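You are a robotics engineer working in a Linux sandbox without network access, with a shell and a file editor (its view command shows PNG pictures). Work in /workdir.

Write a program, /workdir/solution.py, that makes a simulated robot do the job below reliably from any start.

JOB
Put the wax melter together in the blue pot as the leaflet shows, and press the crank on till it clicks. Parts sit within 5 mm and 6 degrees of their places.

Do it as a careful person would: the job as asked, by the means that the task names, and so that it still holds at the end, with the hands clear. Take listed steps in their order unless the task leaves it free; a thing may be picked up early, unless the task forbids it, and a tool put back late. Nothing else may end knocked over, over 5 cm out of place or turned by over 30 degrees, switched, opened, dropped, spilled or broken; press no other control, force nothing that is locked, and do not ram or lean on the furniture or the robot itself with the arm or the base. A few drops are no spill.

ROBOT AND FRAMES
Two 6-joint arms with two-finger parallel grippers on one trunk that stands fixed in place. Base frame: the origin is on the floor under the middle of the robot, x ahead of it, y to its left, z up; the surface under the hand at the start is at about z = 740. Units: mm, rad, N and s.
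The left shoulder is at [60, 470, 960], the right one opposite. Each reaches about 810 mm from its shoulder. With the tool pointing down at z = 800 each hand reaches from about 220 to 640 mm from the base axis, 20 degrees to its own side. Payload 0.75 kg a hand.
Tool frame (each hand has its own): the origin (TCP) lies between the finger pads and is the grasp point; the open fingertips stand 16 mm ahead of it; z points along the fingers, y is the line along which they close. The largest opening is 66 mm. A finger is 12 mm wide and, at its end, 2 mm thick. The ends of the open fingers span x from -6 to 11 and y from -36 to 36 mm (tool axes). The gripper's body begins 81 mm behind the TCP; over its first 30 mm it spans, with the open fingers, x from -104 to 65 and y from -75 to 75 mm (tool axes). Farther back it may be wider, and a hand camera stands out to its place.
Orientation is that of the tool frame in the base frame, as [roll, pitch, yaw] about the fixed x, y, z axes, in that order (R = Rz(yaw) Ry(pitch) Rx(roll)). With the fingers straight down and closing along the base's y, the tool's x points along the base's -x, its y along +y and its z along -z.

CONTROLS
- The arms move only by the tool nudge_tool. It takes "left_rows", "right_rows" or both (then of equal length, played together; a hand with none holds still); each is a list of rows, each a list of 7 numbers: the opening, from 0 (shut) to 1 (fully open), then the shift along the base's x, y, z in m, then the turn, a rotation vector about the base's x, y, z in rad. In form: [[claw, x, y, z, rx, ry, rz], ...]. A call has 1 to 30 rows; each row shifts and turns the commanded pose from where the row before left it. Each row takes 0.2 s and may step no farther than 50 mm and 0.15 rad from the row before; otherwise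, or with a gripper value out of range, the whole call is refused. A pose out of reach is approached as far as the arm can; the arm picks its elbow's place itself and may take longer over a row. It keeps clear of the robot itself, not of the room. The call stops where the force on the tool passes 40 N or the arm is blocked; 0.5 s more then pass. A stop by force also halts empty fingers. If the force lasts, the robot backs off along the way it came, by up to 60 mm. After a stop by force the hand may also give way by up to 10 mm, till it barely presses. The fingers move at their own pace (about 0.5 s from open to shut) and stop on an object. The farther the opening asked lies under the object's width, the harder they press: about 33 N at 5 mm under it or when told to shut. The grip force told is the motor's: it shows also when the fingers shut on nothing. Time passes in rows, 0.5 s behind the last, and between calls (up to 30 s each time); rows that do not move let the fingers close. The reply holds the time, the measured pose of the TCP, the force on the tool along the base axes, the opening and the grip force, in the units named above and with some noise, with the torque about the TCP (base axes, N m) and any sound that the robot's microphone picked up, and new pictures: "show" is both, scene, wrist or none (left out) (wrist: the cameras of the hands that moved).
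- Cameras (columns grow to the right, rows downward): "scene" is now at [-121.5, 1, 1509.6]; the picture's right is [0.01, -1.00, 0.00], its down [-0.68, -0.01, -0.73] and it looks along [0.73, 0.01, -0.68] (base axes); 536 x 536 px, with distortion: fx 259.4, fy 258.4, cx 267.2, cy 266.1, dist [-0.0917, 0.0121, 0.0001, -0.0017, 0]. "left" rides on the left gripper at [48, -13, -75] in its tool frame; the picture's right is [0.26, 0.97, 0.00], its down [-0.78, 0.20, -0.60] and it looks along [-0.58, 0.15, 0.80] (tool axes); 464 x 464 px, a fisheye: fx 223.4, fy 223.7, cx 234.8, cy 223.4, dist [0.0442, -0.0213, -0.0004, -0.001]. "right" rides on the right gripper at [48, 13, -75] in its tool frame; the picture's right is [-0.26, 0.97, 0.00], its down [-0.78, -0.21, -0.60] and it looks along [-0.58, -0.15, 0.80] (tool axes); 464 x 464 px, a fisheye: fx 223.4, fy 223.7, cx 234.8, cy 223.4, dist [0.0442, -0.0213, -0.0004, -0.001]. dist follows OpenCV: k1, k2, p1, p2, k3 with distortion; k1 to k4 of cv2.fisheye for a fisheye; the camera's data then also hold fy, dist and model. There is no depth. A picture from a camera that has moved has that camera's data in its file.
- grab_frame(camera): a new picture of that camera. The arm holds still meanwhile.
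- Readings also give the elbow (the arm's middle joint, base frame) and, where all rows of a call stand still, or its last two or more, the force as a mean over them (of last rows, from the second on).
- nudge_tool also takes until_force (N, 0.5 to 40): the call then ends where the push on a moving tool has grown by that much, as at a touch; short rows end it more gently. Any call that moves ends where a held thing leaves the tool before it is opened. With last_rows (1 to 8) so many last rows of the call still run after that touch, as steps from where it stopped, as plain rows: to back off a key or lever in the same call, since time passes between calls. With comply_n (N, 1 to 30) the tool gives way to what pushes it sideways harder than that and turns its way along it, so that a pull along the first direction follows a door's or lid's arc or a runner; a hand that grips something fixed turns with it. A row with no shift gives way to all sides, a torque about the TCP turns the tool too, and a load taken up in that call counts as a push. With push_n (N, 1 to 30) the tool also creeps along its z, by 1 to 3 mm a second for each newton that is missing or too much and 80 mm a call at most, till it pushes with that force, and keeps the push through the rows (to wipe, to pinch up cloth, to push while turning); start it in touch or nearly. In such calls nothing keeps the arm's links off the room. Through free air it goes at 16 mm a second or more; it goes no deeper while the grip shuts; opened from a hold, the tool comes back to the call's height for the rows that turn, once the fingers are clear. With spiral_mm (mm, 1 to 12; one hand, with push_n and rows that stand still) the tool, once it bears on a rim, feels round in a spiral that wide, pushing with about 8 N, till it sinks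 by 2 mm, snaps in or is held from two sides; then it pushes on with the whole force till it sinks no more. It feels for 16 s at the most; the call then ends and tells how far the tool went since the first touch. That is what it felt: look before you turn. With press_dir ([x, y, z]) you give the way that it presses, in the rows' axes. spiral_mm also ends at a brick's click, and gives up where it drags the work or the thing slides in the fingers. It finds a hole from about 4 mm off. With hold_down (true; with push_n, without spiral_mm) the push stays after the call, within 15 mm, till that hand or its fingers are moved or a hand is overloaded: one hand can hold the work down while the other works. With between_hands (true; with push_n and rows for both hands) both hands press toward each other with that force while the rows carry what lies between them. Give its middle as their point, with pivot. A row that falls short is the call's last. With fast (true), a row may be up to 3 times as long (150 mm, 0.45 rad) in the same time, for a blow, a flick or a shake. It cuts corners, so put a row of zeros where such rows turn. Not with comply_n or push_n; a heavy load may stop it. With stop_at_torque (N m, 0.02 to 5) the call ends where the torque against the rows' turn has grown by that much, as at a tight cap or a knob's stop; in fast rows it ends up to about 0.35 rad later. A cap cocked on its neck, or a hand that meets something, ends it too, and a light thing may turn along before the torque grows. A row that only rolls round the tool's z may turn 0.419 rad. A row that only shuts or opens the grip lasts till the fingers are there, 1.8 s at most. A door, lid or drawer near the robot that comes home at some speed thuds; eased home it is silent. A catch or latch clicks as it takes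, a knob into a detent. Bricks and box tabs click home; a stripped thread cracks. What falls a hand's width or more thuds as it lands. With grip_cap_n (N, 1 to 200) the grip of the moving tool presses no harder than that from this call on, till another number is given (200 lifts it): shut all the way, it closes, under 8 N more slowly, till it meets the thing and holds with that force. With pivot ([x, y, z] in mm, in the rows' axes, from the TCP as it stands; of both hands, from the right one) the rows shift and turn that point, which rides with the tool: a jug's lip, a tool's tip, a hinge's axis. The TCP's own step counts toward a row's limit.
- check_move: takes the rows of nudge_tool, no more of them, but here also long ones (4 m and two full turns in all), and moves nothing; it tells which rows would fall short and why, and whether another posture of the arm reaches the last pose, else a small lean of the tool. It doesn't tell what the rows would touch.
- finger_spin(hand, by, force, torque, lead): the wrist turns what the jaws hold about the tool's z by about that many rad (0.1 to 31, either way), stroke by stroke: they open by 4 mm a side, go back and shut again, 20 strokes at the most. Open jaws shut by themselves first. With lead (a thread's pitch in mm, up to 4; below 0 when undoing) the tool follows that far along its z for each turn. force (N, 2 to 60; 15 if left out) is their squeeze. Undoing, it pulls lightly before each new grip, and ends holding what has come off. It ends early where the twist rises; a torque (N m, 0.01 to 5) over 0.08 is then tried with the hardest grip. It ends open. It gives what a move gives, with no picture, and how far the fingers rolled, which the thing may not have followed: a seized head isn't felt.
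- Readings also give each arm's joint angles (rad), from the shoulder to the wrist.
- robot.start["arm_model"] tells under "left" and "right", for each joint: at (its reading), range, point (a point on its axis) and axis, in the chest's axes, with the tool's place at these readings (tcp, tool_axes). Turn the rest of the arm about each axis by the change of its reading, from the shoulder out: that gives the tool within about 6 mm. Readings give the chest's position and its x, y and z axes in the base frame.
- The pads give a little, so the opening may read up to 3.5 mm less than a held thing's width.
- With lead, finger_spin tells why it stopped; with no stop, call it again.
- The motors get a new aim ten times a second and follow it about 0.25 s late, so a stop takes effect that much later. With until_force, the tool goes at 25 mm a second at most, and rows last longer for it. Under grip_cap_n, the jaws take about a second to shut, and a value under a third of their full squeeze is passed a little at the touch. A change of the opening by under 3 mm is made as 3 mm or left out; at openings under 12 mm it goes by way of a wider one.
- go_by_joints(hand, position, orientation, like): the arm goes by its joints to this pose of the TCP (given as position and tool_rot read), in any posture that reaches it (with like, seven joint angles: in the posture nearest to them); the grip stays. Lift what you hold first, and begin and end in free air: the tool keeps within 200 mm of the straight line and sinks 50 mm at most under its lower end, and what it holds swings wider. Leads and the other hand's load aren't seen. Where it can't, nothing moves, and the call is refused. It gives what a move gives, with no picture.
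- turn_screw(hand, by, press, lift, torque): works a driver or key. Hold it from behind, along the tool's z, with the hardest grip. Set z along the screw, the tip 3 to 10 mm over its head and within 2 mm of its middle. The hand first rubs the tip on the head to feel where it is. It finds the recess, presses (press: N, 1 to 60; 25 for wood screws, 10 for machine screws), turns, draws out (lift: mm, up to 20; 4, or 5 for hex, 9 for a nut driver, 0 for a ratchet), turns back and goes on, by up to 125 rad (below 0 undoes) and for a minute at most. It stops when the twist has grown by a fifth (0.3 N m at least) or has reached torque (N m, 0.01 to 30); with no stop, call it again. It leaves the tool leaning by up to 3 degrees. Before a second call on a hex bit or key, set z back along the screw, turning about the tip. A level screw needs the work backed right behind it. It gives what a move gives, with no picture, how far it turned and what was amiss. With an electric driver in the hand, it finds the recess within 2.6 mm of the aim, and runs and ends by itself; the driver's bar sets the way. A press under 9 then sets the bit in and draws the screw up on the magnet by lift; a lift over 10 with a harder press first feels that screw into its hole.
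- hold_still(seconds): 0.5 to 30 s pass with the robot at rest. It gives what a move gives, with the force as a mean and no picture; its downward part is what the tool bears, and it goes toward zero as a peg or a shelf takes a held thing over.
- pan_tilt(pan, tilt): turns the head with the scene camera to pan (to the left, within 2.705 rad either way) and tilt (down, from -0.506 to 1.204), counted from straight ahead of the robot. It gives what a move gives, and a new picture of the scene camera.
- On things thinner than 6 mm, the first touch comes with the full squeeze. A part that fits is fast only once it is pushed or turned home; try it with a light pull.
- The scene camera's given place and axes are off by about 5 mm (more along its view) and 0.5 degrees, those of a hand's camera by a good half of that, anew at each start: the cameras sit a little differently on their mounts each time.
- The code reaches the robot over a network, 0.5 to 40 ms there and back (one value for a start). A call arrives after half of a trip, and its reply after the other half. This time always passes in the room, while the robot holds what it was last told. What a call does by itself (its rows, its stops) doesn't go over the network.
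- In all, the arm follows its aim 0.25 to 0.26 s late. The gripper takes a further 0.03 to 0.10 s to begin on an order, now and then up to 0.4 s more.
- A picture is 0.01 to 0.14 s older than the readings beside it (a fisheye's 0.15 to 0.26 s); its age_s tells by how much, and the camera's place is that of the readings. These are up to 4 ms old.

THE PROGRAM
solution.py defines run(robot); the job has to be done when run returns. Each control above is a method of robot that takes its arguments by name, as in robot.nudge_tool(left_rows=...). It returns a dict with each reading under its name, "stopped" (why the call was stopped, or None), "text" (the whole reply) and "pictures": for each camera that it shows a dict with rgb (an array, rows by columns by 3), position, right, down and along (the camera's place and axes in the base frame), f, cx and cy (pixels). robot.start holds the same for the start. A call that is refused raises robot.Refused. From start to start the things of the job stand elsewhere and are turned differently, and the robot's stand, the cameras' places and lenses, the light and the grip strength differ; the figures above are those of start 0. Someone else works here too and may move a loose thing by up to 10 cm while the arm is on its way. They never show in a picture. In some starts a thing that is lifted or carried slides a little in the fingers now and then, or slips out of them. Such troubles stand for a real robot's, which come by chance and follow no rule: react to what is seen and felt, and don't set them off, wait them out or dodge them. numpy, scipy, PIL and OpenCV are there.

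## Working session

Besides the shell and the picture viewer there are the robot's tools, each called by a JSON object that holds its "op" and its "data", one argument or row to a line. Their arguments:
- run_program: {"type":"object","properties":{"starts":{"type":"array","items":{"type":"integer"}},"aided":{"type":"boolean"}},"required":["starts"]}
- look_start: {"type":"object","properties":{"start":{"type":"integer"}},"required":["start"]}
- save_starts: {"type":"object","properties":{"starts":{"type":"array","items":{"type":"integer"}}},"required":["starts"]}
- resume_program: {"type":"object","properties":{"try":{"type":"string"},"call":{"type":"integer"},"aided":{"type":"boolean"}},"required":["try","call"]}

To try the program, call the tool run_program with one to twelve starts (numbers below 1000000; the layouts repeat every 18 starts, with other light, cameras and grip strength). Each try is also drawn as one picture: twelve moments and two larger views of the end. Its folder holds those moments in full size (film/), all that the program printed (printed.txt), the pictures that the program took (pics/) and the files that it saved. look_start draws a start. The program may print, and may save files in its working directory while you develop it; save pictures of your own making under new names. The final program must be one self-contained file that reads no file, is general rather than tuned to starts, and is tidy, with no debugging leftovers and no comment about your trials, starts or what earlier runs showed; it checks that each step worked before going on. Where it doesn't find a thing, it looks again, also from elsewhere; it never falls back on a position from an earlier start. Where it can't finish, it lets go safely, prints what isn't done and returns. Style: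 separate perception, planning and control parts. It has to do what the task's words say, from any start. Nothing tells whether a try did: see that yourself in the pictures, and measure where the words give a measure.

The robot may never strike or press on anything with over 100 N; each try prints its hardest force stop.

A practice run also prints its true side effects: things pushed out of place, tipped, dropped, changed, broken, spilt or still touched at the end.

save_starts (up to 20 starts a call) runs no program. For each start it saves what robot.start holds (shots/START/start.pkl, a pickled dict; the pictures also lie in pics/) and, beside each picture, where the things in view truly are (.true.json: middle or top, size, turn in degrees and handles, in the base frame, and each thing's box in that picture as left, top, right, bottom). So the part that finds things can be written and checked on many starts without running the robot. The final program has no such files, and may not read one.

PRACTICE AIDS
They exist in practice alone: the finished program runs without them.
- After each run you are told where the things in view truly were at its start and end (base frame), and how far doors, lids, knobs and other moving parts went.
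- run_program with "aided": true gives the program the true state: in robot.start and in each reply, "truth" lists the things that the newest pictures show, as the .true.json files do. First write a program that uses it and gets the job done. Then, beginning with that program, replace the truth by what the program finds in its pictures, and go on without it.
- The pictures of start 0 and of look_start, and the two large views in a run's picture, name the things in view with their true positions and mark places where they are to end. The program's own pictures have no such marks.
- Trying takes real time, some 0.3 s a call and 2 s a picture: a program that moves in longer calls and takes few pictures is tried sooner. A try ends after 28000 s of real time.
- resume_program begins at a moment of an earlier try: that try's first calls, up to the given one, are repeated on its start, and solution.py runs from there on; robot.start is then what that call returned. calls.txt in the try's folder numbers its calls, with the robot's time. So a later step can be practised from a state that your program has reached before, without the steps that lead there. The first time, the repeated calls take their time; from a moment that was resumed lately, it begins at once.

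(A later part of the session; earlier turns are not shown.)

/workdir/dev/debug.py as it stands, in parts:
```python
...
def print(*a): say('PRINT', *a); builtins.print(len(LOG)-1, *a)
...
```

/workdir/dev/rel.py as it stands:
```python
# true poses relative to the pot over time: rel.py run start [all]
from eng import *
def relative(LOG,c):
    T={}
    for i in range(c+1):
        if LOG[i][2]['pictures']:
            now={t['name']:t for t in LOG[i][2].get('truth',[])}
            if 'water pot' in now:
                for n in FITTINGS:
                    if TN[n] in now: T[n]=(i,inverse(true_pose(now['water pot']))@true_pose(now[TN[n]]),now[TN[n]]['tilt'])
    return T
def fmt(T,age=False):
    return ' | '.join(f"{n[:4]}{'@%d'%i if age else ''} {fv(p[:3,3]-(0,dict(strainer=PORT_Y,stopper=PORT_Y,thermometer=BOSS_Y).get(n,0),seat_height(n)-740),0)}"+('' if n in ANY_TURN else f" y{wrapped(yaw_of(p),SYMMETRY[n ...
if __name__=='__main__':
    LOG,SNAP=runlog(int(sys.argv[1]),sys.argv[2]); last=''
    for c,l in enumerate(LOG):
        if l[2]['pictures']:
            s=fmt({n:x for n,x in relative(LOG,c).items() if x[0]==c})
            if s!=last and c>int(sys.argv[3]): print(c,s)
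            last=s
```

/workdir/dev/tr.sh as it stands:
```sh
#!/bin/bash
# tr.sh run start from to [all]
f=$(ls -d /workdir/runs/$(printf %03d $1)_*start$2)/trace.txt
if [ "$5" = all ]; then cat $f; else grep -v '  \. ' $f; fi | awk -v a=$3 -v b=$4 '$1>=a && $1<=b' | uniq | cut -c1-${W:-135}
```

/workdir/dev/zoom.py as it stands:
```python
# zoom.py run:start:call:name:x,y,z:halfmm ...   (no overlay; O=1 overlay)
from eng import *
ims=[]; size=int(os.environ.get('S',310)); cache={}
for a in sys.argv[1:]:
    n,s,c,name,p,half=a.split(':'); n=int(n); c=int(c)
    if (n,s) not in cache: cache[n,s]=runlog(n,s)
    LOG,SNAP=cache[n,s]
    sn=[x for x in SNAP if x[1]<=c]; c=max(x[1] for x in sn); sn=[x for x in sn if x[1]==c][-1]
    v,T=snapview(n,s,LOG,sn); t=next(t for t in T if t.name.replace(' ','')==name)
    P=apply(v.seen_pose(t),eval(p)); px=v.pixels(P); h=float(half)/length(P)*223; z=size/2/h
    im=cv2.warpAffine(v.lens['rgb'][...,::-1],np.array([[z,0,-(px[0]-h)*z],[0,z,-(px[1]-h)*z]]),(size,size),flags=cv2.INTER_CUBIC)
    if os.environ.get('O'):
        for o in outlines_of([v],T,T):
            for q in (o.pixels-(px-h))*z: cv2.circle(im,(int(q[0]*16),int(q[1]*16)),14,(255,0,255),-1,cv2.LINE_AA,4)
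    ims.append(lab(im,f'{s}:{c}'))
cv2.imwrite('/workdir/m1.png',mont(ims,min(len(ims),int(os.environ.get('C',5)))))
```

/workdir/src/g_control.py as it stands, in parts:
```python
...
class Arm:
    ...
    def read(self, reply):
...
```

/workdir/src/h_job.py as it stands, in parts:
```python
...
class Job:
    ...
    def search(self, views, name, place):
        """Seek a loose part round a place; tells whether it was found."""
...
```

View /workdir/runs/010_start20/film.png

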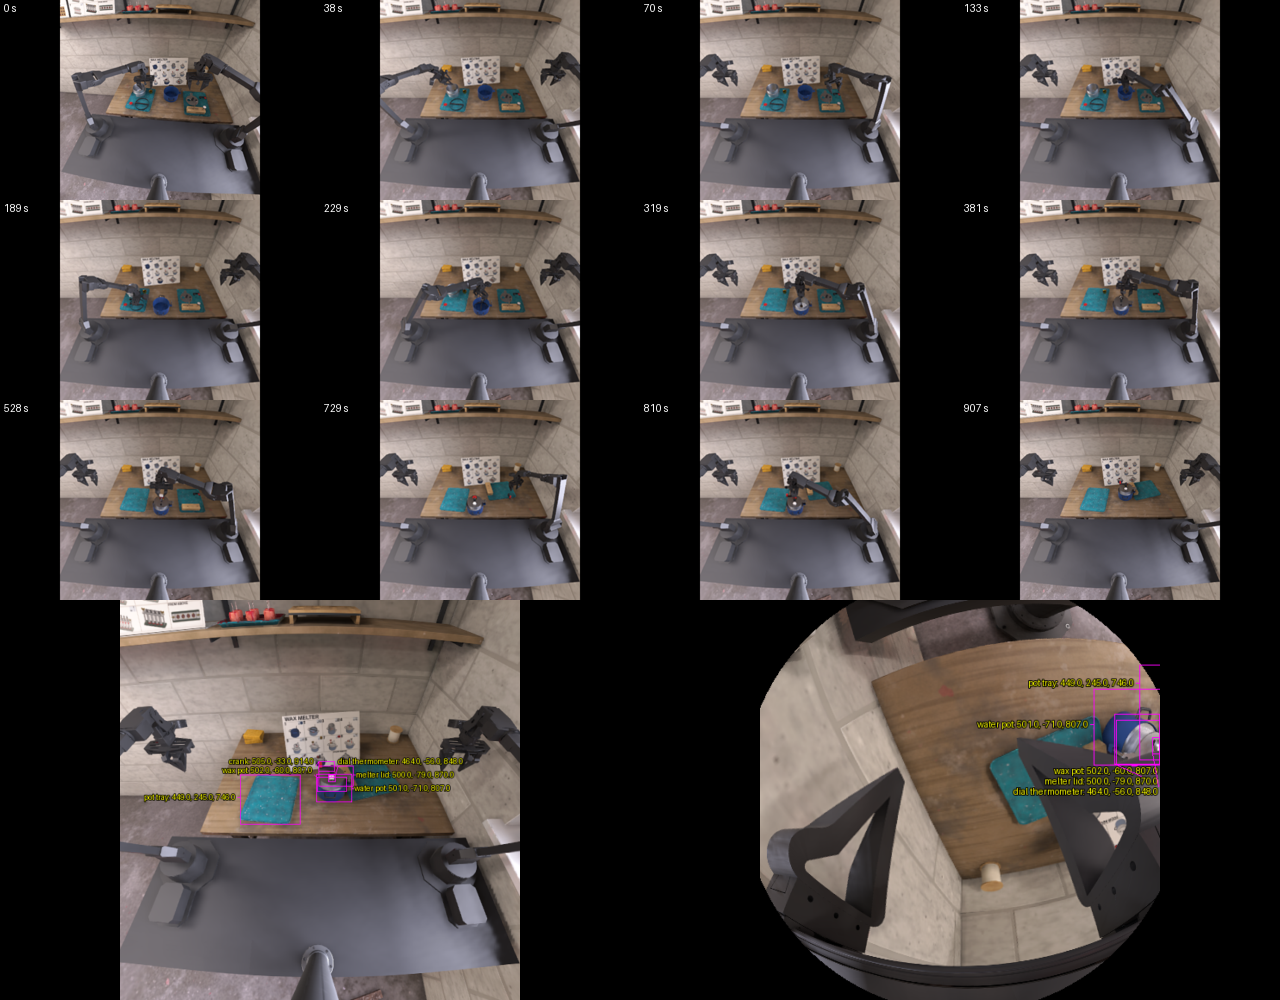

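```bash
cd /workdir; W=150 dev/tr.sh 10 27 285 380 | grep -v "see wax\|see pot\|see lid"; cd dev; python3 rel.py 10 27 170 | cut -c1-200 | sed 's/triv [^|]*| //' | uniq -f1 | tail -12
```

```text
291   see strainer 0.82 (433.0,-9.8,838.7 y24.2 t0.3) T[433.0,-13.0,839 y22 t0]
291   see strainer 0.82 (433.1,-9.8,838.4 y24.2 t0.2) T[433.0,-13.0,839 y22 t0]
291 CHECK strainer 0.0
291 PLAN stopper left cost 5.0 lean 17 q 0.47,0.39,2.18,-0.42,0.30,0.81 > 1.01,0.92,0.70,-0.27,1.34,1.02 goal (433.1,-9.9,861.4 y1.4 t0.0)
296   see stopper 0.73 (421.2,325.2,743.1 y0.9 t0.1) T[423.0,321.0,744 y-1 t0]
302 grip -> 32.2 31.1
302 PRINT Trouble: the fingers have not closed on the stopper
305 PLAN stopper left cost 5.0 lean 17 q 0.47,0.39,2.18,-0.42,0.30,0.81 > 1.01,0.92,0.70,-0.27,1.34,1.02 goal (433.1,-9.9,861.4 y1.4 t0.0)
310   see stopper 0.74 (422.6,325.1,743.5 y0.9 t0.1) T[425.0,320.0,744 y-9 t0]
315 grip -> 24.5 31.2
315 PRINT Trouble: the fingers have not closed on the stopper
318 PLAN stopper left cost 5.0 lean 17 q 0.46,0.39,2.17,-0.41,0.30,0.80 > 1.01,0.92,0.70,-0.27,1.34,1.02 goal (433.1,-9.9,861.4 y1.4 t0.0)
323   see stopper 0.73 (423.7,327.3,743.2 y0.9 t0.2) T[426.0,322.0,744 y-10 t0]
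328 grip -> 12.5 31.5
333 held stopper 0.69 shift -0.5,-0.7,-0.1 turn -0.0,0.5,0.0 (432.7,-10.6,888.3 y1.8 t0.3) T[433.0,-14.0,889 y-9 t0]
333   see strainer 0.75 (433.2,-9.8,838.8 y24.2 t0.4) T[433.0,-13.0,839 y22 t0]
337 enter True off -2.2,-2.5,-6.9
341 lowered stopper True off -2.0,-2.7,1.0,-1.8,1.8,0.5
349   see stopper 0.38 (434.0,-9.0,861.8 y2.9 t1.2) T[435.0,-14.0,859 y-10 t25]
349   see stopper 0.51 (436.0,-10.9,862.3 y2.9 t1.2) T[435.0,-14.0,859 y-10 t25]
349 CHECK stopper 0.0
350 PLAN thermometer right cost 1.3 lean 0 q 0.32,0.31,2.01,0.01,0.84,-0.40 > 0.98,0.78,0.94,0.00,1.44,0.98 goal (361.0,-10.4,811.5 y-88.2 t0.0)
354   see thermometer 0.67 (405.6,-354.2,749.0 y-47.3 t1.0) T[403.0,-356.0,748 y0 t1]
354   dial (405.6,-354.2,749.0 y1.1 t1.0) T[403.0,-356.0,748 y0 t1]
354 PRINT Trouble: the thermometer has turned
354 PLAN thermometer right cost 1.4 lean 0 q 0.32,0.32,2.00,0.01,0.86,-0.85 > 0.98,0.78,0.95,0.00,1.43,1.37 goal (361.0,-10.4,811.5 y-88.2 t0.0)
358   see thermometer 0.63 (405.0,-354.4,749.1 y1.1 t1.6) T[403.0,-356.0,748 y0 t1]
358   dial (405.0,-354.4,749.1 y0.7 t1.6) T[403.0,-356.0,748 y0 t1]
363 grip -> 28.5 31.0
368 held thermometer 0.73 shift -1.2,0.7,0.8 turn 0.6,-0.9,0.1 (363.1,-10.5,889.5 y-88.3 t1.2) T[362.0,-13.0,890 y-89 t1]
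368   dial (363.1,-10.5,889.5 y-88.9 t1.2) T[362.0,-13.0,890 y-89 t1]
368   see stopper 0.16 (435.2,-10.4,862.3 y3.2 t0.4) T[435.0,-14.0,859 y-10 t25]
372 enter True off 0.3,0.0,-6.5
376 lowered thermometer True off 1.8,3.4,2.3,0.2,-0.3,-0.1
208 wax  1,1,0 | stir 1,1,0 y0
229 wax  1,1,0 | stir 1,1,0 y0 | lid 0,0,75 y-1
256 wax  1,1,0 | stir 1,1,0 y0 | lid 1,1,0 y-1
277 wax  1,1,0 | stir 1,1,0 y0 | lid 1,1,0 y-1 | stra 2,3,36
289 wax  1,1,0 | stir 1,2,0 y0 | lid 1,1,0 y-1 | stra 1,2,-0
333 wax  1,1,0 | stir 1,2,0 y0 | lid 1,1,0 y-1 | stra 1,2,-0 | stop 2,2,27
347 wax  -2,1,-2 | stir -1,1,0 y-3 | lid -1,-0,-2 y0 | stra -0,1,-0 | stop 1,2,-3 t25
368 wax  -2,1,-2 | stir -1,1,0 y-3 | lid -1,-0,-2 y0 | stra -0,1,-0 | stop 1,2,-3 t25 | ther -2,2,77 y0
382 wax  -2,1,-1 | stir -2,1,0 y-3 | lid -3,2,-1 y-2 | stra -1,2,-0 | stop -0,3,-3 t25 | ther -5,1,0 y1
420 wax  -2,1,-1 | stir -2,1,0 y-3 | lid -3,2,-1 y-2 | stra -1,2,-0 | stop -0,3,-3 t25 | ther -5,1,0 y1 | cran -3,1,24 y2
438 wax  -2,1,-1 | stir -2,0,0 y-4 | lid -2,0,-1 y-1 | stra -0,1,-0 | stop 1,2,-3 t25 | ther -4,0,0 y1 | cran -3,0,0 y-1
472 wax  -1,0,0 | stir -2,-1,0 y-4 | lid -1,-1,0 y-1 | stra 0,-1,-0 | stop 1,1,-3 t25 | ther -2,-1,0 y2 | cran -2,-1,0 y-1
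```

```bash
cd /workdir; W=150 dev/tr.sh 10 29 238 375 | grep -v "see wax\|see pot\|see lid";  W=150 dev/tr.sh 10 29 248 253 all
```

```text
240 CHECK lid -0.1
241 PLAN strainer left cost 3.0 lean 17 q 0.45,0.94,1.03,0.25,0.97,-0.82 > 0.94,0.88,0.81,0.04,1.16,-0.07 goal (427.2,-35.5,840.7 y9.0 t0.0)
245   see strainer 0.76 (582.5,177.3,744.8 y0.1 t0.1) T[578.0,173.0,744 y165 t0]
250 grip -> 38.8 26.4
251 PRINT ! ['stopped in row 6 (left hand): the held thing left the tool; the commanded pose is now the measured one']
251 PRINT Trouble: a move was stopped: stopped in row 6 (left hand): the held thing left the tool; the commanded pose is now the measured one
260   seek strainer 0.47 (632.3,274.4,744.0 y-0.0 t0.0) T[630.0,266.0,739 y168 t75]
260 PLAN strainer left cost 3.3 lean 17 q 0.33,0.91,1.09,0.04,0.86,-0.06 > 0.94,0.88,0.81,0.04,1.16,-0.07 goal (427.2,-35.5,840.7 y-36.0 t0.0)
264   see strainer 0.35 (632.4,275.9,743.6 y-0.0 t0.0) T[630.0,266.0,739 y168 t75]
270 grip -> 7.5 27.0
270 PRINT Trouble: the fingers have not closed on the strainer
273 PLAN strainer left cost 3.3 lean 17 q 0.32,0.91,1.09,0.04,0.85,-0.07 > 0.94,0.88,0.81,0.04,1.16,-0.07 goal (427.2,-35.5,840.7 y-36.0 t0.0)
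278   see strainer 0.81 (641.2,292.5,744.0 y-0.0 t0.1) T[638.0,287.0,744 y-158 t0]
283 grip -> 37.7 27.3
288 held strainer 0.82 shift 0.2,-0.1,-0.2 turn 0.5,0.5,-0.6 (428.1,-36.9,879.0 y-35.3 t0.7) T[424.0,-39.0,876 y167 t0]
291 enter True off 0.3,1.4,-12.2
292 lowered strainer True off 1.1,-0.2,0.5,-0.0,-0.1,0.0
301   see strainer 0.81 (428.1,-33.6,841.2 y-35.3 t0.3) T[424.0,-36.0,839 y166 t0]
301   see strainer 0.81 (428.2,-33.8,840.8 y-35.3 t0.3) T[424.0,-36.0,839 y166 t0]
301 CHECK strainer 0.0
301 PLAN stopper left cost 4.8 lean 17 q 0.28,0.37,2.21,0.13,0.28,-0.20 > 0.93,0.87,0.79,0.04,1.20,-0.06 goal (428.3,-33.7,863.8 y-35.3 t0.0)
306   see stopper 0.73 (426.4,360.0,742.7 y0.1 t0.1) T[424.0,356.0,744 y-1 t0]
311 grip -> 24.5 27.0
311 PRINT Trouble: the fingers have not closed on the stopper
314 PLAN stopper left cost 4.8 lean 17 q 0.28,0.38,2.20,0.13,0.28,-0.20 > 0.93,0.87,0.79,0.04,1.20,-0.06 goal (428.3,-33.7,863.8 y-35.3 t0.0)
319   see stopper 0.72 (431.6,361.6,742.6 y0.1 t0.2) T[429.0,358.0,744 y-2 t0]
327 grip -> 32.3 26.6
327 PRINT Trouble: the fingers have not closed on the stopper
330 PLAN stopper left cost 4.9 lean 17 q 0.27,0.39,2.19,0.14,0.29,-0.21 > 0.93,0.87,0.79,0.04,1.20,-0.06 goal (428.3,-33.7,863.8 y-35.3 t0.0)
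335   see stopper 0.73 (431.9,360.9,743.0 y0.1 t0.3) T[430.0,357.0,744 y5 t0]
340 grip -> 32.3 26.8
340 PRINT Trouble: the fingers have not closed on the stopper
343 PLAN stopper left cost 4.8 lean 17 q 0.27,0.39,2.18,0.13,0.29,-0.21 > 0.93,0.87,0.79,0.04,1.20,-0.06 goal (428.3,-33.7,863.8 y-35.3 t0.0)
348   see stopper 0.74 (432.6,360.7,743.0 y0.1 t0.3) T[430.0,357.0,744 y5 t0]
354 grip -> 12.6 27.1
359 held stopper 0.71 shift -3.6,-0.0,0.0 turn -0.1,-0.7,0.1 (432.0,-37.3,894.6 y-34.7 t0.8) T[428.0,-41.0,892 y-26 t1]
359   see strainer 0.77 (428.5,-33.7,841.4 y-35.5 t0.2) T[424.0,-36.0,839 y166 t0]
365 enter True off -0.8,0.9,-4.7
369 lowered stopper True off -0.2,1.0,0.3,0.5,-0.2,-0.1
248    . l slide<pick at 583.5,177.4,799.7 e 0.7,1.2,2.0 eq -1,-7,6,-5,-5,1 bias -1,-2,3,-0,-5,1 F 1,-1,2 w 59.8
249    . l slide<settle at 581.9,176.2,784.7 e -1.0,0.0,1.1 eq -0,-3,2,3,4,-4 bias -1,-1,3,-1,-6,2 F -8,2,2 w 59.8
250 grip -> 38.8 26.4
251 PRINT ! ['stopped in row 6 (left hand): the held thing left the tool; the commanded pose is now the measured one']
251 PRINT Trouble: a move was stopped: stopped in row 6 (left hand): the held thing left the tool; the commanded pose is now the measured one
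253    . l let_go<recover at 582.5,176.2,818.3 e 0.0,0.0,0.0 eq 0,0,0,0,0,0 bias -1,-1,3,-1,-6,2 F 0,-1,-1 w 0.0
```

```bash
cd /workdir; W=150 dev/tr.sh 10 27 332 344 all; W=150 dev/tr.sh 10 27 297 302 all;  cd dev; S=390 C=4 python3 zoom.py 10:27:333:stopper:0,0,0:50 10:27:347:stopper:0,0,10:40 10:27:349:stopper:0,0,10:40 10:29:378:stopper:0,0,10:40 10:29:258:strainer:0,0,15:60 10:29:260:strainer:0,0,15:60 10:29:262:strainer:0,0,15:60 10:29:264:strainer:0,0,15:60
```

```text
332    . l slide<travel at 434.8,-10.9,919.0 e -0.6,-0.3,-0.2 eq 3,-3,7,-6,-4,11 bias -0,3,-12,-9,6,3 F 10,-15,0 w 12.5
333 held stopper 0.69 shift -0.5,-0.7,-0.1 turn -0.0,0.5,0.0 (432.7,-10.6,888.3 y1.8 t0.3) T[433.0,-14.0,889 y-9 t0]
333   see pot 0.43 (397.4,-10.5,739.5 y-88.6 t0.4) T[396.8,-13.0,740 y-89 t0]
333   see wax pot 0.00 (399.1,-10.2,759.5 y-66.7 t0.4) T[398.0,-14.0,760 y-68 t0]
333   see lid 0.80 (398.9,-10.9,847.5 y-89.7 t0.4) T[398.0,-14.0,848 y-90 t0]
333   see strainer 0.75 (433.2,-9.8,838.8 y24.2 t0.4) T[433.0,-13.0,839 y22 t0]
334    . l slide<settle at 436.6,-10.2,907.4 e 1.7,-0.2,2.0 eq -0,2,-9,-7,2,2 bias -0,3,-9,-7,5,3 F 8,-13,0 w 12.5
335    . l creep<settle at 434.9,-9.7,906.8 e -0.1,0.3,1.3 eq 0,-1,-3,-1,5,-1 bias -0,3,-9,-7,4,3 F -6,9,-0 w 12.5
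336    . l creep<enter at 435.6,-10.2,900.6 e 0.5,-0.0,0.2 eq -0,1,-2,-2,0,-1 bias -0,3,-9,-7,4,3 F -5,7,-0 w 12.5
337    . l creep<enter at 433.0,-12.7,894.5 e -2.2,-2.4,0.1 eq 4,-3,5,3,-7,2 bias -0,3,-9,-7,4,3 F -5,9,-0 w 12.2
337 enter True off -2.2,-2.5,-6.9
338    . l slide<sink at 433.4,-12.5,894.1 e -1.6,-2.5,4.7 eq 5,-3,-9,-1,5,-4 bias -0,3,-9,-7,4,3 F 7,-12,2 w 12.5
339    . l press<lower at 433.8,-11.6,893.7 e 0.5,0.8,-0.4 eq -9,-7,11,23,-9,5 bias -0,3,-9,-7,4,3 F 0,2,14 w 12.5
340    . l press<lower at 433.9,-11.9,893.5 e 0.5,0.5,-0.6 eq -13,-2,0,37,-3,3 bias -0,3,-9,-7,4,3 F -4,10,21 w 12.5
341    . l press<lower at 433.9,-11.6,893.3 e 0.6,0.8,-0.8 eq -16,-2,-1,45,-1,-1 bias -0,3,-9,-7,4,3 F 4,1,29 w 12.5
341 lowered stopper True off -2.0,-2.7,1.0,-1.8,1.8,0.5
342    . l let_go<put_in at 435.1,-12.5,900.3 e 1.2,-0.9,6.9 eq 1,-4,-14,-5,9,1 bias -0,3,-9,-7,4,3 F -8,11,-1 w 12.5
344    . l slide<let_go at 436.0,-13.1,941.6 e 0.7,-0.4,1.4 eq 0,-4,4,-3,-7,2 bias -0,4,-10,-6,6,3 F -8,12,-2 w 26.5
298    . l slide<pick at 424.3,325.2,811.7 e 1.9,-0.1,1.5 eq -1,-2,-2,-6,-2,4 bias 0,1,-1,-12,2,16 F -4,4,2 w 34.0
299    . l slide<pick at 421.8,325.1,787.2 e -0.6,-0.1,0.3 eq -0,-3,4,2,-5,-4 bias 0,1,-2,-13,4,17 F 1,-1,3 w 34.0
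300    . l slide<settle at 423.8,325.2,774.4 e 1.4,-0.0,1.5 eq -0,-3,-1,-9,-0,9 bias 0,2,-2,-10,4,14 F -3,1,4 w 34.0
301    . l creep<settle at 423.5,325.4,773.2 e 1.0,0.2,0.3 eq -0,1,-3,-5,2,4 bias 0,2,-2,-9,4,13 F -1,1,2 w 34.0
302 grip -> 32.2 31.1
302 PRINT Trouble: the fingers have not closed on the stopper
```

View /workdir/m1.png

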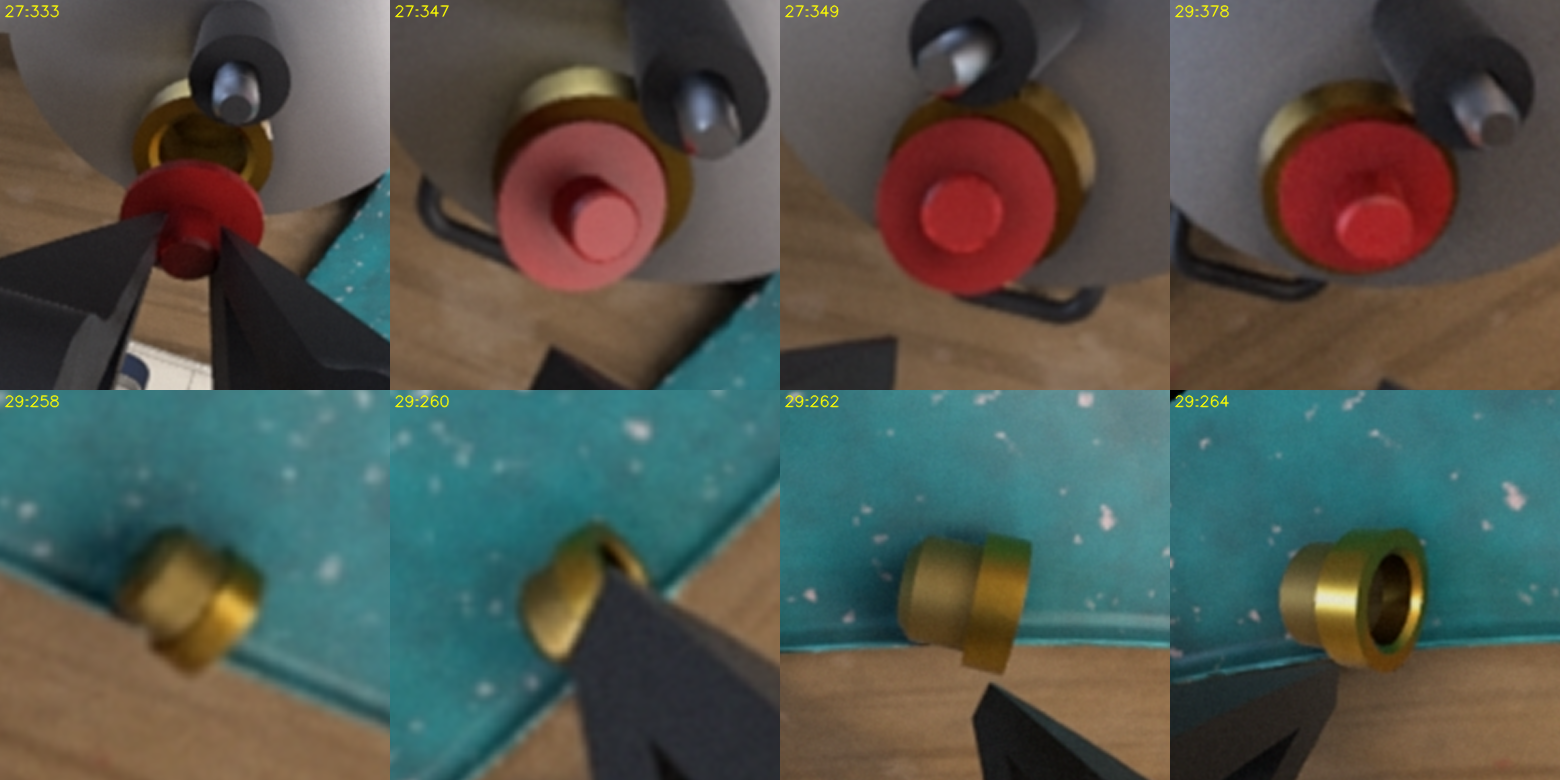

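```bash
cd /workdir; python3 - <<'E'
import glob,re
for d in sorted(glob.glob('runs/00[89]_*')+glob.glob('runs/010_*')):
    L=open(d+'/trace.txt').read().split('\n')
    for i,l in enumerate(L):
        if 'lowered stopper' in l:
            j=max(k for k in range(i) if 'held stopper' in L[k]); pl=[x for x in L[:j] if 'PLAN stopper' in x][-1]
            seq=[(re.search(r'\. . (\S+)',x)[1],*map(float,re.search(r'at (\S+)',x)[1].split(',')),re.search(r' F (\S+)',x)[1]) for x in L[j:i] if '  . ' in x]
            k=max(k for k,s in enumerate(seq) if 'settle' in s[0]); b=seq[k]
            print(d[5:],re.search(r'lean \d+',pl)[0],' | '.join(f"{s[0].split('<')[1][:2]} {s[1]-b[1]:.0f},{s[2]-b[2]:.0f},{s[3]-b[3]:.1f} F{s[4].split(',')[2]}" for s in seq[k+1:]),l.split('off')[1])
E
cd dev; python3 rel.py 8 3 250 | grep -o "^[0-9]* \|stop [^|]*" | tr '\n' ' '; python3 rel.py 8 1 250 | grep -o "^[0-9]* \|stop [^|]*" | tr '\n' ' ';python3 rel.py 8 10 250 | grep -o "^[0-9]* \|stop [^|]*" | tr '\n' ' '
```

```text
008_start1 lean 0 en 0,-1,-5.5 F1 | en 1,-1,-9.7 F2 | si 1,-1,-12.0 F1  0.7,-0.8,0.8,-0.4,-0.1,-0.1
008_start10 lean 4 en 0,-1,-5.2 F2 | en 1,-1,-9.3 F5 | si 0,0,-12.3 F2  0.1,-0.2,0.3,-0.2,-0.4,-0.1
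008_start3 lean 4 en 0,1,-3.7 F2 | en 1,-0,-9.1 F3 | si 0,1,-9.7 F2  -0.0,-0.2,2.4,-0.5,-0.3,-0.0
009_start1 lean 0 en -0,1,-4.6 F1 | en 1,-1,-7.7 F2 | si 0,-1,-11.0 F10 | lo 0,-1,-11.3 F14 | lo 0,-1,-11.5 F18 | lo 0,-1,-11.9 F23  0.0,-0.4,-0.5,-0.1,-0.1,0.1
009_start10 lean 4 en -0,-0,-3.4 F2 | en 1,-2,-7.3 F2 | si 0,-1,-10.6 F2 | lo -1,1,-13.1 F12 | lo -1,1,-13.3 F17 | lo -1,1,-13.5 F18  -0.4,1.4,-0.9,0.0,0.1,0.4
009_start3 lean 0 en 1,-2,-0.6 F3 | en 1,-2,-7.9 F2 | si -0,-1,-10.5 F2 | lo -0,-1,-12.1 F14 | lo -0,-1,-12.2 F18 | lo -0,-1,-12.2 F22  -0.0,0.1,-0.4,-0.2,-0.6,0.2
009_start5 lean 0 en 1,-2,-3.7 F3 | en -1,-1,-11.4 F0 | si -0,-1,-11.9 F3 | lo -0,-2,-12.6 F13 | lo -0,-1,-12.7 F18 | lo -1,-1,-12.8 F22  -0.5,-1.3,-1.4,-0.2,-0.1,-0.1
010_start18 lean 0 en 1,-2,-3.5 F2 | en 0,-0,-10.9 F1 | si 0,-1,-13.1 F2 | lo 0,-1,-14.2 F9 | lo 1,-1,-14.3 F16 | lo 0,-0,-14.5 F20  0.8,-0.1,-1.3,-0.0,-0.2,0.1
010_start20 lean 4 en 1,-1,-5.6 F1 | en 0,-0,-11.3 F0 | si 0,-1,-13.4 F3 | lo 0,1,-13.8 F12 | lo 0,0,-14.2 F19 | lo 0,1,-14.3 F24  0.2,1.3,-0.4,0.0,0.2,-0.1
010_start22 lean 0 en 1,-1,-3.9 F3 | en 1,-1,-10.2 F3 | si 2,-2,-11.3 F4 | lo 1,-1,-13.2 F14 | lo 1,-1,-13.2 F13 | lo 1,-1,-13.4 F20  -0.6,1.5,-0.4,0.1,-0.0,-0.1
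010_start24 lean 0 en -0,1,-6.3 F1 | en 0,-2,-10.6 F3 | si 0,-2,-10.9 F3 | lo 0,-1,-13.9 F9 | lo 0,-1,-14.0 F9 | lo 0,-1,-14.1 F15  1.0,-1.0,-0.2,0.0,-0.2,0.4
010_start25 lean 0 en 1,-2,-5.2 F1 | en 1,0,-10.9 F1 | si 1,-2,-12.7 F4 | lo 1,-2,-14.2 F14 | lo 1,-2,-14.3 F14 | lo 1,-1,-14.4 F20  0.6,-1.7,-1.4,-0.7,-0.1,0.0
010_start27 lean 17 en 1,-0,-6.2 F-0 | en -2,-3,-12.3 F-0 | si -2,-3,-12.7 F2 | lo -1,-2,-13.1 F14 | lo -1,-2,-13.3 F21 | lo -1,-2,-13.5 F29  -2.0,-2.7,1.0,-1.8,1.8,0.5
010_start29 lean 17 en -0,-1,-7.5 F-1 | si 1,-2,-8.2 F3 | lo 0,-1,-10.2 F12 | lo -0,-1,-11.2 F15 | lo -0,-1,-11.5 F22  -0.2,1.0,0.3,0.5,-0.2,-0.1
010_start30 lean 4 en -1,0,-7.0 F1 | en -1,0,-12.7 F1 | si -0,-0,-15.0 F2 | lo -2,-0,-15.3 F15 | lo -2,-0,-16.1 F20 | lo -2,0,-16.1 F22  -1.3,-1.1,-1.3,-0.1,-0.2,-0.1
010_start31 lean 0 en 1,0,-5.9 F-0 | en 1,1,-9.4 F1 | si 1,-0,-11.2 F1 | lo 1,0,-11.9 F13 | lo 2,-0,-12.2 F17 | lo -0,1,-12.3 F19  -0.9,0.7,-0.3,-0.2,-0.2,0.2
010_start32 lean 0 en -1,0,-8.3 F2 | si 0,-0,-10.5 F7 | lo 0,-0,-11.6 F19 | lo 0,-0,-11.9 F24 | lo 0,-0,-11.9 F27  1.3,-0.6,-0.0,-0.5,-0.3,-0.0
010_start33 lean 0 en 1,-1,-4.1 F1 | en 0,-3,-8.3 F1 | si 1,-2,-11.8 F4 | lo -0,-2,-12.8 F11 | lo 0,-2,-12.9 F16 | lo -0,-2,-13.3 F20  0.1,-1.4,-0.9,-0.3,0.2,0.2
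254  267  309  stop -1,-1,29 325  stop -1,-1,3 342  stop -1,-1,3  368  stop -1,-1,3  407  stop -1,-1,3  423  stop -2,-0,3  256  283  285  302  321  340  352  369  stop 1,3,27 379  stop 2,3,2 396  stop 2,3,2  411  stop 3,3,2  416  stop 3,3,2  427  stop 3,3,2  441  stop 3,3,2  462  stop 2,3,2  486  stop 1,3,2  492  stop 1,4,2  494  stop 1,4,2  506  stop 1,4,2  508  stop 1,4,2  256  276  293  321  326  338  349  366  stop 0,1,24 379  stop 1,2,1 397  stop 1,2,1  411  stop 1,2,1  430  stop 1,0,1  443  stop 1,0,1  445  stop 1,0,1  454  stop 1,-0,1  461  stop 1,-0,1  
```

```bash
cd /workdir; python3 - <<'E'
import glob,re,collections
W=collections.defaultdict(list)
for d in sorted(glob.glob('runs/009_*')+glob.glob('runs/010_*')):
    L=[l for l in open(d+'/trace.txt').read().split('\n') if 'stops so' not in l]
    for i,l in enumerate(L):
        if 'PLAN' in l: n=' '.join(l.split()[2:4]).replace(' left','').replace(' right','')+(' lying' if 'PLAN crank' in l and ',744.0' in l else '')
        if 'grip ->' in l and float(l.split()[3])>0.5: W[n].append(float(l.split()[3])); gf=l.split()[4]
        if 'lowered crank' in l and any('press' in x for x in L[i-3:i]):
            j=max(k for k in range(i) if 'held crank' in L[k]); pl=[x for x in L[:j] if 'PLAN crank' in x][-1]
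            seq=[(re.search(r'\. . (\S+)',x)[1],*map(float,re.search(r'at (\S+)',x)[1].split(',')),re.search(r' F (\S+)',x)[1]) for x in L[j:i] if '  . ' in x]
            k=max(k for k,s in enumerate(seq) if 'sink' in s[0]); b=seq[k]
            print(d[5:],re.search(r'lean \d+',pl)[0],gf,' | '.join(f"{s[1]-b[1]:.0f},{s[2]-b[2]:.0f},{s[3]-b[3]:.1f} F{s[4].split(',')[2]}" for s in seq[k:]),l.split('off')[1].split(',')[2])
for n,w in W.items(): print(n,sorted(w)[:2],sorted(w)[-7:])
E
sed -n 1,200p src/a_geometry.py
```

```text
009_start1 lean 0 30.7 0,0,0.0 F4 | -1,-1,-0.6 F12 | -1,0,-0.9 F17 | -1,0,-1.4 F18 1.7
009_start10 lean 0 33.1 0,0,0.0 F3 | -1,-1,-0.8 F13 | -1,-2,-1.5 F19 0.3
009_start3 lean 0 32.8 0,0,0.0 F4 | -1,-0,-0.4 F13 | 0,-0,-1.5 F19 0.0
009_start5 lean 0 24.6 0,0,0.0 F3 | 0,0,-0.2 F14 | 1,-0,-1.2 F20 0.7
010_start18 lean 0 25.3 0,0,0.0 F4 | -0,-1,-0.3 F13 | 0,-1,-0.6 F16 | 0,-1,-1.9 F24 0.6
010_start20 lean 4 25.1 0,0,0.0 F1 | -1,1,-1.6 F13 | -2,0,-1.9 F19 0.1
010_start22 lean 0 32.9 0,0,0.0 F4 | -0,0,-0.8 F11 | -0,-0,-1.4 F17 2.0
010_start24 lean 0 31.7 0,0,0.0 F4 | -1,-0,0.0 F15 | -1,0,-2.8 F19 | -1,-2,-3.0 F16 | -2,-2,-6.1 F18 | -1,-3,-9.7 F20 | -1,-3,-9.7 F24 -7.9
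010_start24 lean 0 31.9 0,0,0.0 F4 | -1,-1,-0.1 F10 | -1,0,-0.1 F18 | -0,-1,-9.6 F19 -7.5
010_start25 lean 0 32.7 0,0,0.0 F4 | 0,-0,-0.4 F15 | -0,-0,-1.7 F16 0.4
010_start27 lean 4 30.9 0,0,0.0 F3 | 0,-1,-0.4 F16 | 0,-2,-0.3 F18 | -1,-6,-1.8 F22 0.3
010_start29 lean 4 26.9 0,0,0.0 F3 | -1,-0,-0.2 F11 | -1,0,-0.7 F18 | -4,-1,-1.6 F19 0.1
010_start30 lean 4 26.2 0,0,0.0 F4 | -1,-1,-0.2 F13 | -0,-1,-1.4 F19 0.6
010_start31 lean 0 31.3 0,0,0.0 F9 | -0,-1,-1.2 F14 1.1
010_start32 lean 0 32.8 0,0,0.0 F3 | -1,-0,-1.0 F14 -0.6
010_start33 lean 0 33.1 0,0,0.0 F4 | -1,-2,-0.2 F13 | -2,-1,-1.5 F19 2.0
pot [2.0, 2.0] [2.8, 2.8, 2.8, 2.9, 3.0, 3.0, 3.0]
trivet [9.1, 9.1] [9.2, 9.2, 9.2, 9.3, 9.3, 9.4, 9.6]
wax pot [1.8, 1.9] [2.5, 2.5, 2.7, 2.7, 2.7, 2.8, 3.0]
stirrer [6.6, 6.6] [6.9, 7.0, 7.0, 7.0, 7.0, 7.0, 7.0]
lid [18.0, 18.0] [19.5, 19.5, 19.5, 19.5, 19.5, 19.5, 19.5]
strainer [7.5, 37.7] [38.5, 38.7, 38.8, 38.8, 38.9, 38.9, 38.9]
stopper [12.2, 12.3] [12.6, 12.6, 24.5, 24.5, 32.2, 32.3, 32.3]
thermometer [28.3, 28.4] [28.6, 28.6, 28.6, 28.6, 28.6, 28.6, 28.6]
crank [18.2, 18.2] [18.6, 18.9, 18.9, 19.0, 19.2, 20.5, 20.8]
crank lying [15.1, 15.1] [15.2, 15.2, 15.2, 15.3, 15.4, 15.4, 15.4]
"""Put the wax melter together in the blue pot.

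The file has five parts: geometry, the shapes of the things, perception,
control and planning.  Lengths are in mm, angles in rad, and a pose is a 4 x 4
matrix in the base frame unless something else is said.
"""
import collections
import contextlib
import functools
import itertools
import math

import cv2
import numpy as np
from scipy.spatial import ConvexHull, cKDTree
from scipy.spatial.transform import Rotation

# =============================================================================
# Geometry
# =============================================================================

DEG = math.pi / 180
TABLE_Z = 740.0
TRAY_Z = TABLE_Z + 4.0
SIDE = {"left": 1.0, "right": -1.0}
SHOULDER = {hand: np.array([60.0, 470.0 * s, 960.0]) for hand, s in SIDE.items()}
ELBOW_OFFSET, UPPER_ARM, FOREARM, HAND_LENGTH = 59.5, 300.0, 300.0, 199.75
MIDDLE_POSTURE = np.array([0.5, 0.3, 1.4, 0.0, 1.4, 0.0])
FULL_OPENING = 66.0


def shift(x=0.0, y=0.0, z=0.0):
    return np.array([[1, 0, 0, x], [0, 1, 0, y], [0, 0, 1, z], [0, 0, 0, 1.0]])


def turn_x(angle):
    c, s = math.cos(angle), math.sin(angle)
    return np.array([[1, 0, 0, 0], [0, c, -s, 0], [0, s, c, 0], [0, 0, 0, 1.0]])


def turn_y(angle):
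    c, s = math.cos(angle), math.sin(angle)
    return np.array([[c, 0, s, 0], [0, 1, 0, 0], [-s, 0, c, 0], [0, 0, 0, 1.0]])


def turn_z(angle):
    c, s = math.cos(angle), math.sin(angle)
    return np.array([[c, -s, 0, 0], [s, c, 0, 0], [0, 0, 1, 0], [0, 0, 0, 1.0]])


def pose_of(position, axes):
    pose = np.eye(4)
    pose[:3, :3], pose[:3, 3] = axes, position
    return pose


def motion(six):
    """The pose for a shift and a rotation vector."""
    return pose_of(six[:3], cv2.Rodrigues(np.array(six[3:], float))[0])


def inverse(pose):
    return pose_of(-pose[:3, 3] @ pose[:3, :3], pose[:3, :3].T)


def apply(pose, points):
    return np.asarray(points, float) @ pose[:3, :3].T + pose[:3, 3]


def difference(start, end):
    """The shift and rotation vector, in base axes, from one pose to another."""
    turn = Rotation.from_matrix(end[:3, :3] @ start[:3, :3].T).as_rotvec()
    return np.concatenate([end[:3, 3] - start[:3, 3], turn])


def displaced(pose, six):
    """The pose shifted, and turned about its own origin, in base axes."""
    return pose_of(pose[:3, 3] + six[:3], motion(six)[:3, :3] @ pose[:3, :3])


def spun(pose, angle):
    return displaced(pose, np.array([0, 0, 0, 0, 0, angle]))


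def raised(pose, height):
    return shift(z=height) @ pose


def at_height(pose, z):
    return raised(pose, z - pose[2, 3])


def length(vectors):
    return np.linalg.norm(vectors, axis=-1)


def unit(vectors):
    return vectors / (length(vectors)[..., None] + 1e-12)


def wrapped(angle, period=2 * math.pi):
    return (angle + period / 2) % period - period / 2


def bearing(vector):
    return math.atan2(vector[1], vector[0])


def yaw_of(pose):
    return bearing(pose[:2, 0])


def tilt_of(pose):
    return math.acos(np.clip(pose[2, 2], -1, 1))


def is_lying(pose):
    return tilt_of(pose) > 0.5


def upright(pose):
    return shift(*pose[:3, 3]) @ turn_z(yaw_of(pose))


def tool_pose(position, heading, lean=0.0):
    """Fingers down, the camera looking along heading, the tips leant that way."""
    return shift(*position) @ turn_z(heading) @ turn_y(math.pi - lean)


def outward(hand, point):
    """The bearing of a point from a shoulder."""
    return bearing(np.asarray(point[:2]) - SHOULDER[hand][:2])


def forward_kinematics(hand, q):
    s = -SIDE[hand]
    return (shift(*SHOULDER[hand]) @ turn_z(s * q[0]) @ turn_y(q[1])
            @ shift(ELBOW_OFFSET, 0, UPPER_ARM) @ turn_y(q[2]) @ shift(z=FOREARM)
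            @ turn_z(s * q[3]) @ turn_y(q[4]) @ turn_z(s * q[5]) @ shift(z=HAND_LENGTH))


def inverse_kinematics(hand, pose):
    """Joint angles with the elbow up and the wrist bent down; None out of reach."""
    wrist = pose[:3, 3] - HAND_LENGTH * pose[:3, 2] - SHOULDER[hand]
    upper, kink = math.hypot(ELBOW_OFFSET, UPPER_ARM), math.atan2(ELBOW_OFFSET, UPPER_ARM)
    cosine = (wrist @ wrist - upper ** 2 - FOREARM ** 2) / (2 * upper * FOREARM)
    if abs(cosine) > 1.002:
        return None
    bend, waist = math.acos(np.clip(cosine, -1, 1)), bearing(wrist)
    shoulder = (math.atan2(length(wrist[:2]), wrist[2]) - kink
                - math.atan2(FOREARM * math.sin(bend), upper + FOREARM * math.cos(bend)))
    m = (turn_z(waist) @ turn_y(shoulder + bend + kink)).T @ pose
    s = -SIDE[hand]
    return np.array([s * waist, shoulder, bend + kink, s * math.atan2(m[1, 2], m[0, 2]),
                     math.acos(np.clip(m[2, 2], -1, 1)), s * math.atan2(m[2, 1], -m[2, 0])])
```

```bash
cd /workdir; grep -h "held thermometer" runs/009*/trace.txt runs/010*/trace.txt | cut -c1-130; cat dev/t3.py; cd dev; O=1 S=390 C=4 python3 zoom.py 10:20:331:thermometer:0,0,30:50 10:20:342:thermometer:0,0,30:50 10:27:368:thermometer:0,0,30:50 9:5:361:thermometer:0,0,30:50; cp ../m1.png ../m2.png;  S=390 C=4 python3 zoom.py 10:20:331:thermometer:0,0,30:50 10:20:342:thermometer:0,0,30:50 10:27:368:thermometer:0,0,30:50 9:5:361:thermometer:0,0,30:50; python3 -c "
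import cv2,numpy as np
cv2.imwrite('/workdir/m1.png',np.vstack([cv2.imread('/workdir/m2.png'),cv2.imread('/workdir/m1.png')]))"
```

```text
294 held thermometer 0.61 shift -1.0,-0.2,0.9 turn 0.8,0.1,0.0 (265.0,-41.3,888.3 y-41.4 t0.7) T[263.0,-39.0,887 y-42 t1]
328 held thermometer 0.65 shift -0.5,-0.5,0.6 turn 0.4,-1.3,-0.0 (305.0,20.5,888.4 y-132.7 t1.4) T[300.0,23.0,889 y-132 t1]
324 held thermometer 0.65 shift 0.0,0.5,-0.7 turn -0.1,0.7,-0.1 (342.9,13.3,891.0 y155.4 t1.3) T[338.0,16.0,890 y157 t2]
361 held thermometer 0.66 shift 0.5,-0.6,0.5 turn -0.7,1.8,0.4 (352.9,17.3,890.6 y154.4 t2.1) T[348.0,19.0,887 y151 t1]
311 held thermometer 0.68 shift -1.0,-0.6,1.6 turn -0.1,1.2,-0.0 (308.2,-19.3,892.2 y-72.7 t1.3) T[313.0,-20.0,891 y-73 t1]
314 held thermometer 0.69 shift -1.8,0.7,1.8 turn 1.5,-0.9,0.1 (302.6,-17.9,888.6 y-94.3 t1.6) T[299.0,-12.0,889 y-93 t1]
331 held thermometer 0.64 shift -0.6,-0.5,1.6 turn 0.7,-2.0,0.2 (303.0,-16.9,888.9 y-94.9 t2.1) T[297.0,-11.0,890 y-94 t2]
342 held thermometer 0.63 shift 0.2,-0.4,-0.5 turn -0.3,1.5,-0.2 (298.9,-15.1,890.5 y-94.8 t1.4) T[295.0,-10.0,892 y-94 t3]
308 held thermometer 0.66 shift -0.3,0.8,0.9 turn 0.2,1.4,0.0 (333.5,-58.4,890.6 y-27.5 t1.3) T[335.0,-58.0,891 y-27 t1]
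360 held thermometer 0.61 shift -1.2,-1.5,1.9 turn -0.4,1.0,0.1 (384.2,-10.9,889.0 y90.0 t1.2) T[379.0,-17.0,889 y89 t1]
301 held thermometer 0.61 shift 0.6,0.9,-0.8 turn -0.4,0.5,0.0 (282.2,-50.2,891.5 y-0.9 t0.6) T[282.0,-50.0,890 y-1 t2]
368 held thermometer 0.73 shift -1.2,0.7,0.8 turn 0.6,-0.9,0.1 (363.1,-10.5,889.5 y-88.3 t1.2) T[362.0,-13.0,890 y-89 t1]
395 held thermometer 0.70 shift 0.3,-0.3,-1.2 turn 0.0,-2.5,-0.1 (391.3,27.8,891.8 y-148.8 t2.5) T[388.0,26.0,889 y-149 t1]
313 held thermometer 0.60 shift 0.0,-0.3,0.7 turn -0.2,0.7,0.0 (428.5,-54.5,891.2 y14.6 t0.9) T[424.0,-55.0,891 y15 t1]
304 held thermometer 0.67 shift -0.6,-0.4,1.0 turn 0.4,-0.4,-0.0 (329.1,-53.8,891.1 y-13.5 t0.6) T[323.0,-57.0,892 y-13 t1]
343 held thermometer 0.67 shift -0.9,-0.6,1.5 turn -0.6,0.8,-0.0 (305.7,24.2,887.1 y165.1 t1.2) T[303.0,23.0,888 y165 t1]
320 held thermometer 0.67 shift -0.0,-0.4,0.8 turn -0.4,0.7,-0.0 (302.1,-58.5,889.9 y-3.6 t0.5) T[295.0,-57.0,891 y-2 t2]
# re-run track_held on logged views:  t3.py run:start ...
from eng import *
for a in sys.argv[1:]:
    n,s=a.split(':'); n=int(n); LOG,gs=groups(n,s); E=run_errors(n,s); rest={}
    for g in gs:
        for name,p,h in g[0][5]:
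            if not h: rest[name]=(p,g[-1][1])
        if g[0][0]!='held': continue
        V,T=group_views(n,s,LOG,g); t=next(t for t in T if t.holder); v=V[0]; h=v.hand
        p,c=rest[t.name]; c=next(i for i in range(c,v.call) if LOG[i][1].get(h+'_rows',[[1]])[0][0]==0)
        before=inverse(E[h].tool(inverse_kinematics(h,read_tool(LOG[c][2],h))))@p; t.put(before,holder=h)
        t0=time.time(); r=track_held(v,t,T)
        if t.name=='thermometer': read_dial(V,t)
        d=t.pose@inverse(before); tr=truth_at(LOG,v.call,t.name); P=v.tool@t.pose
        print(s,v.call,f'{t.name:11} {r:.2f} shift',fv(apply(d,PAD)-PAD),'turn',fv(difference(before,t.pose)[3:]/DEG),f'| yawerr {wrapped(yaw_of(P)/DEG-tr["yaw"]-90,180):.1f} tilt {tilt_of(P)/DEG:.1f}/{tr["tilt"]} off',fv(apply(P,t.middle)-tr['centre']),f'rel {wrapped(yaw_of(before)/DEG,22.5):.1f} -> {wrapped(yaw_of(t.pose)/DEG,22.5):.1f} ({yaw_of(t.pose)/DEG:.1f})')
```

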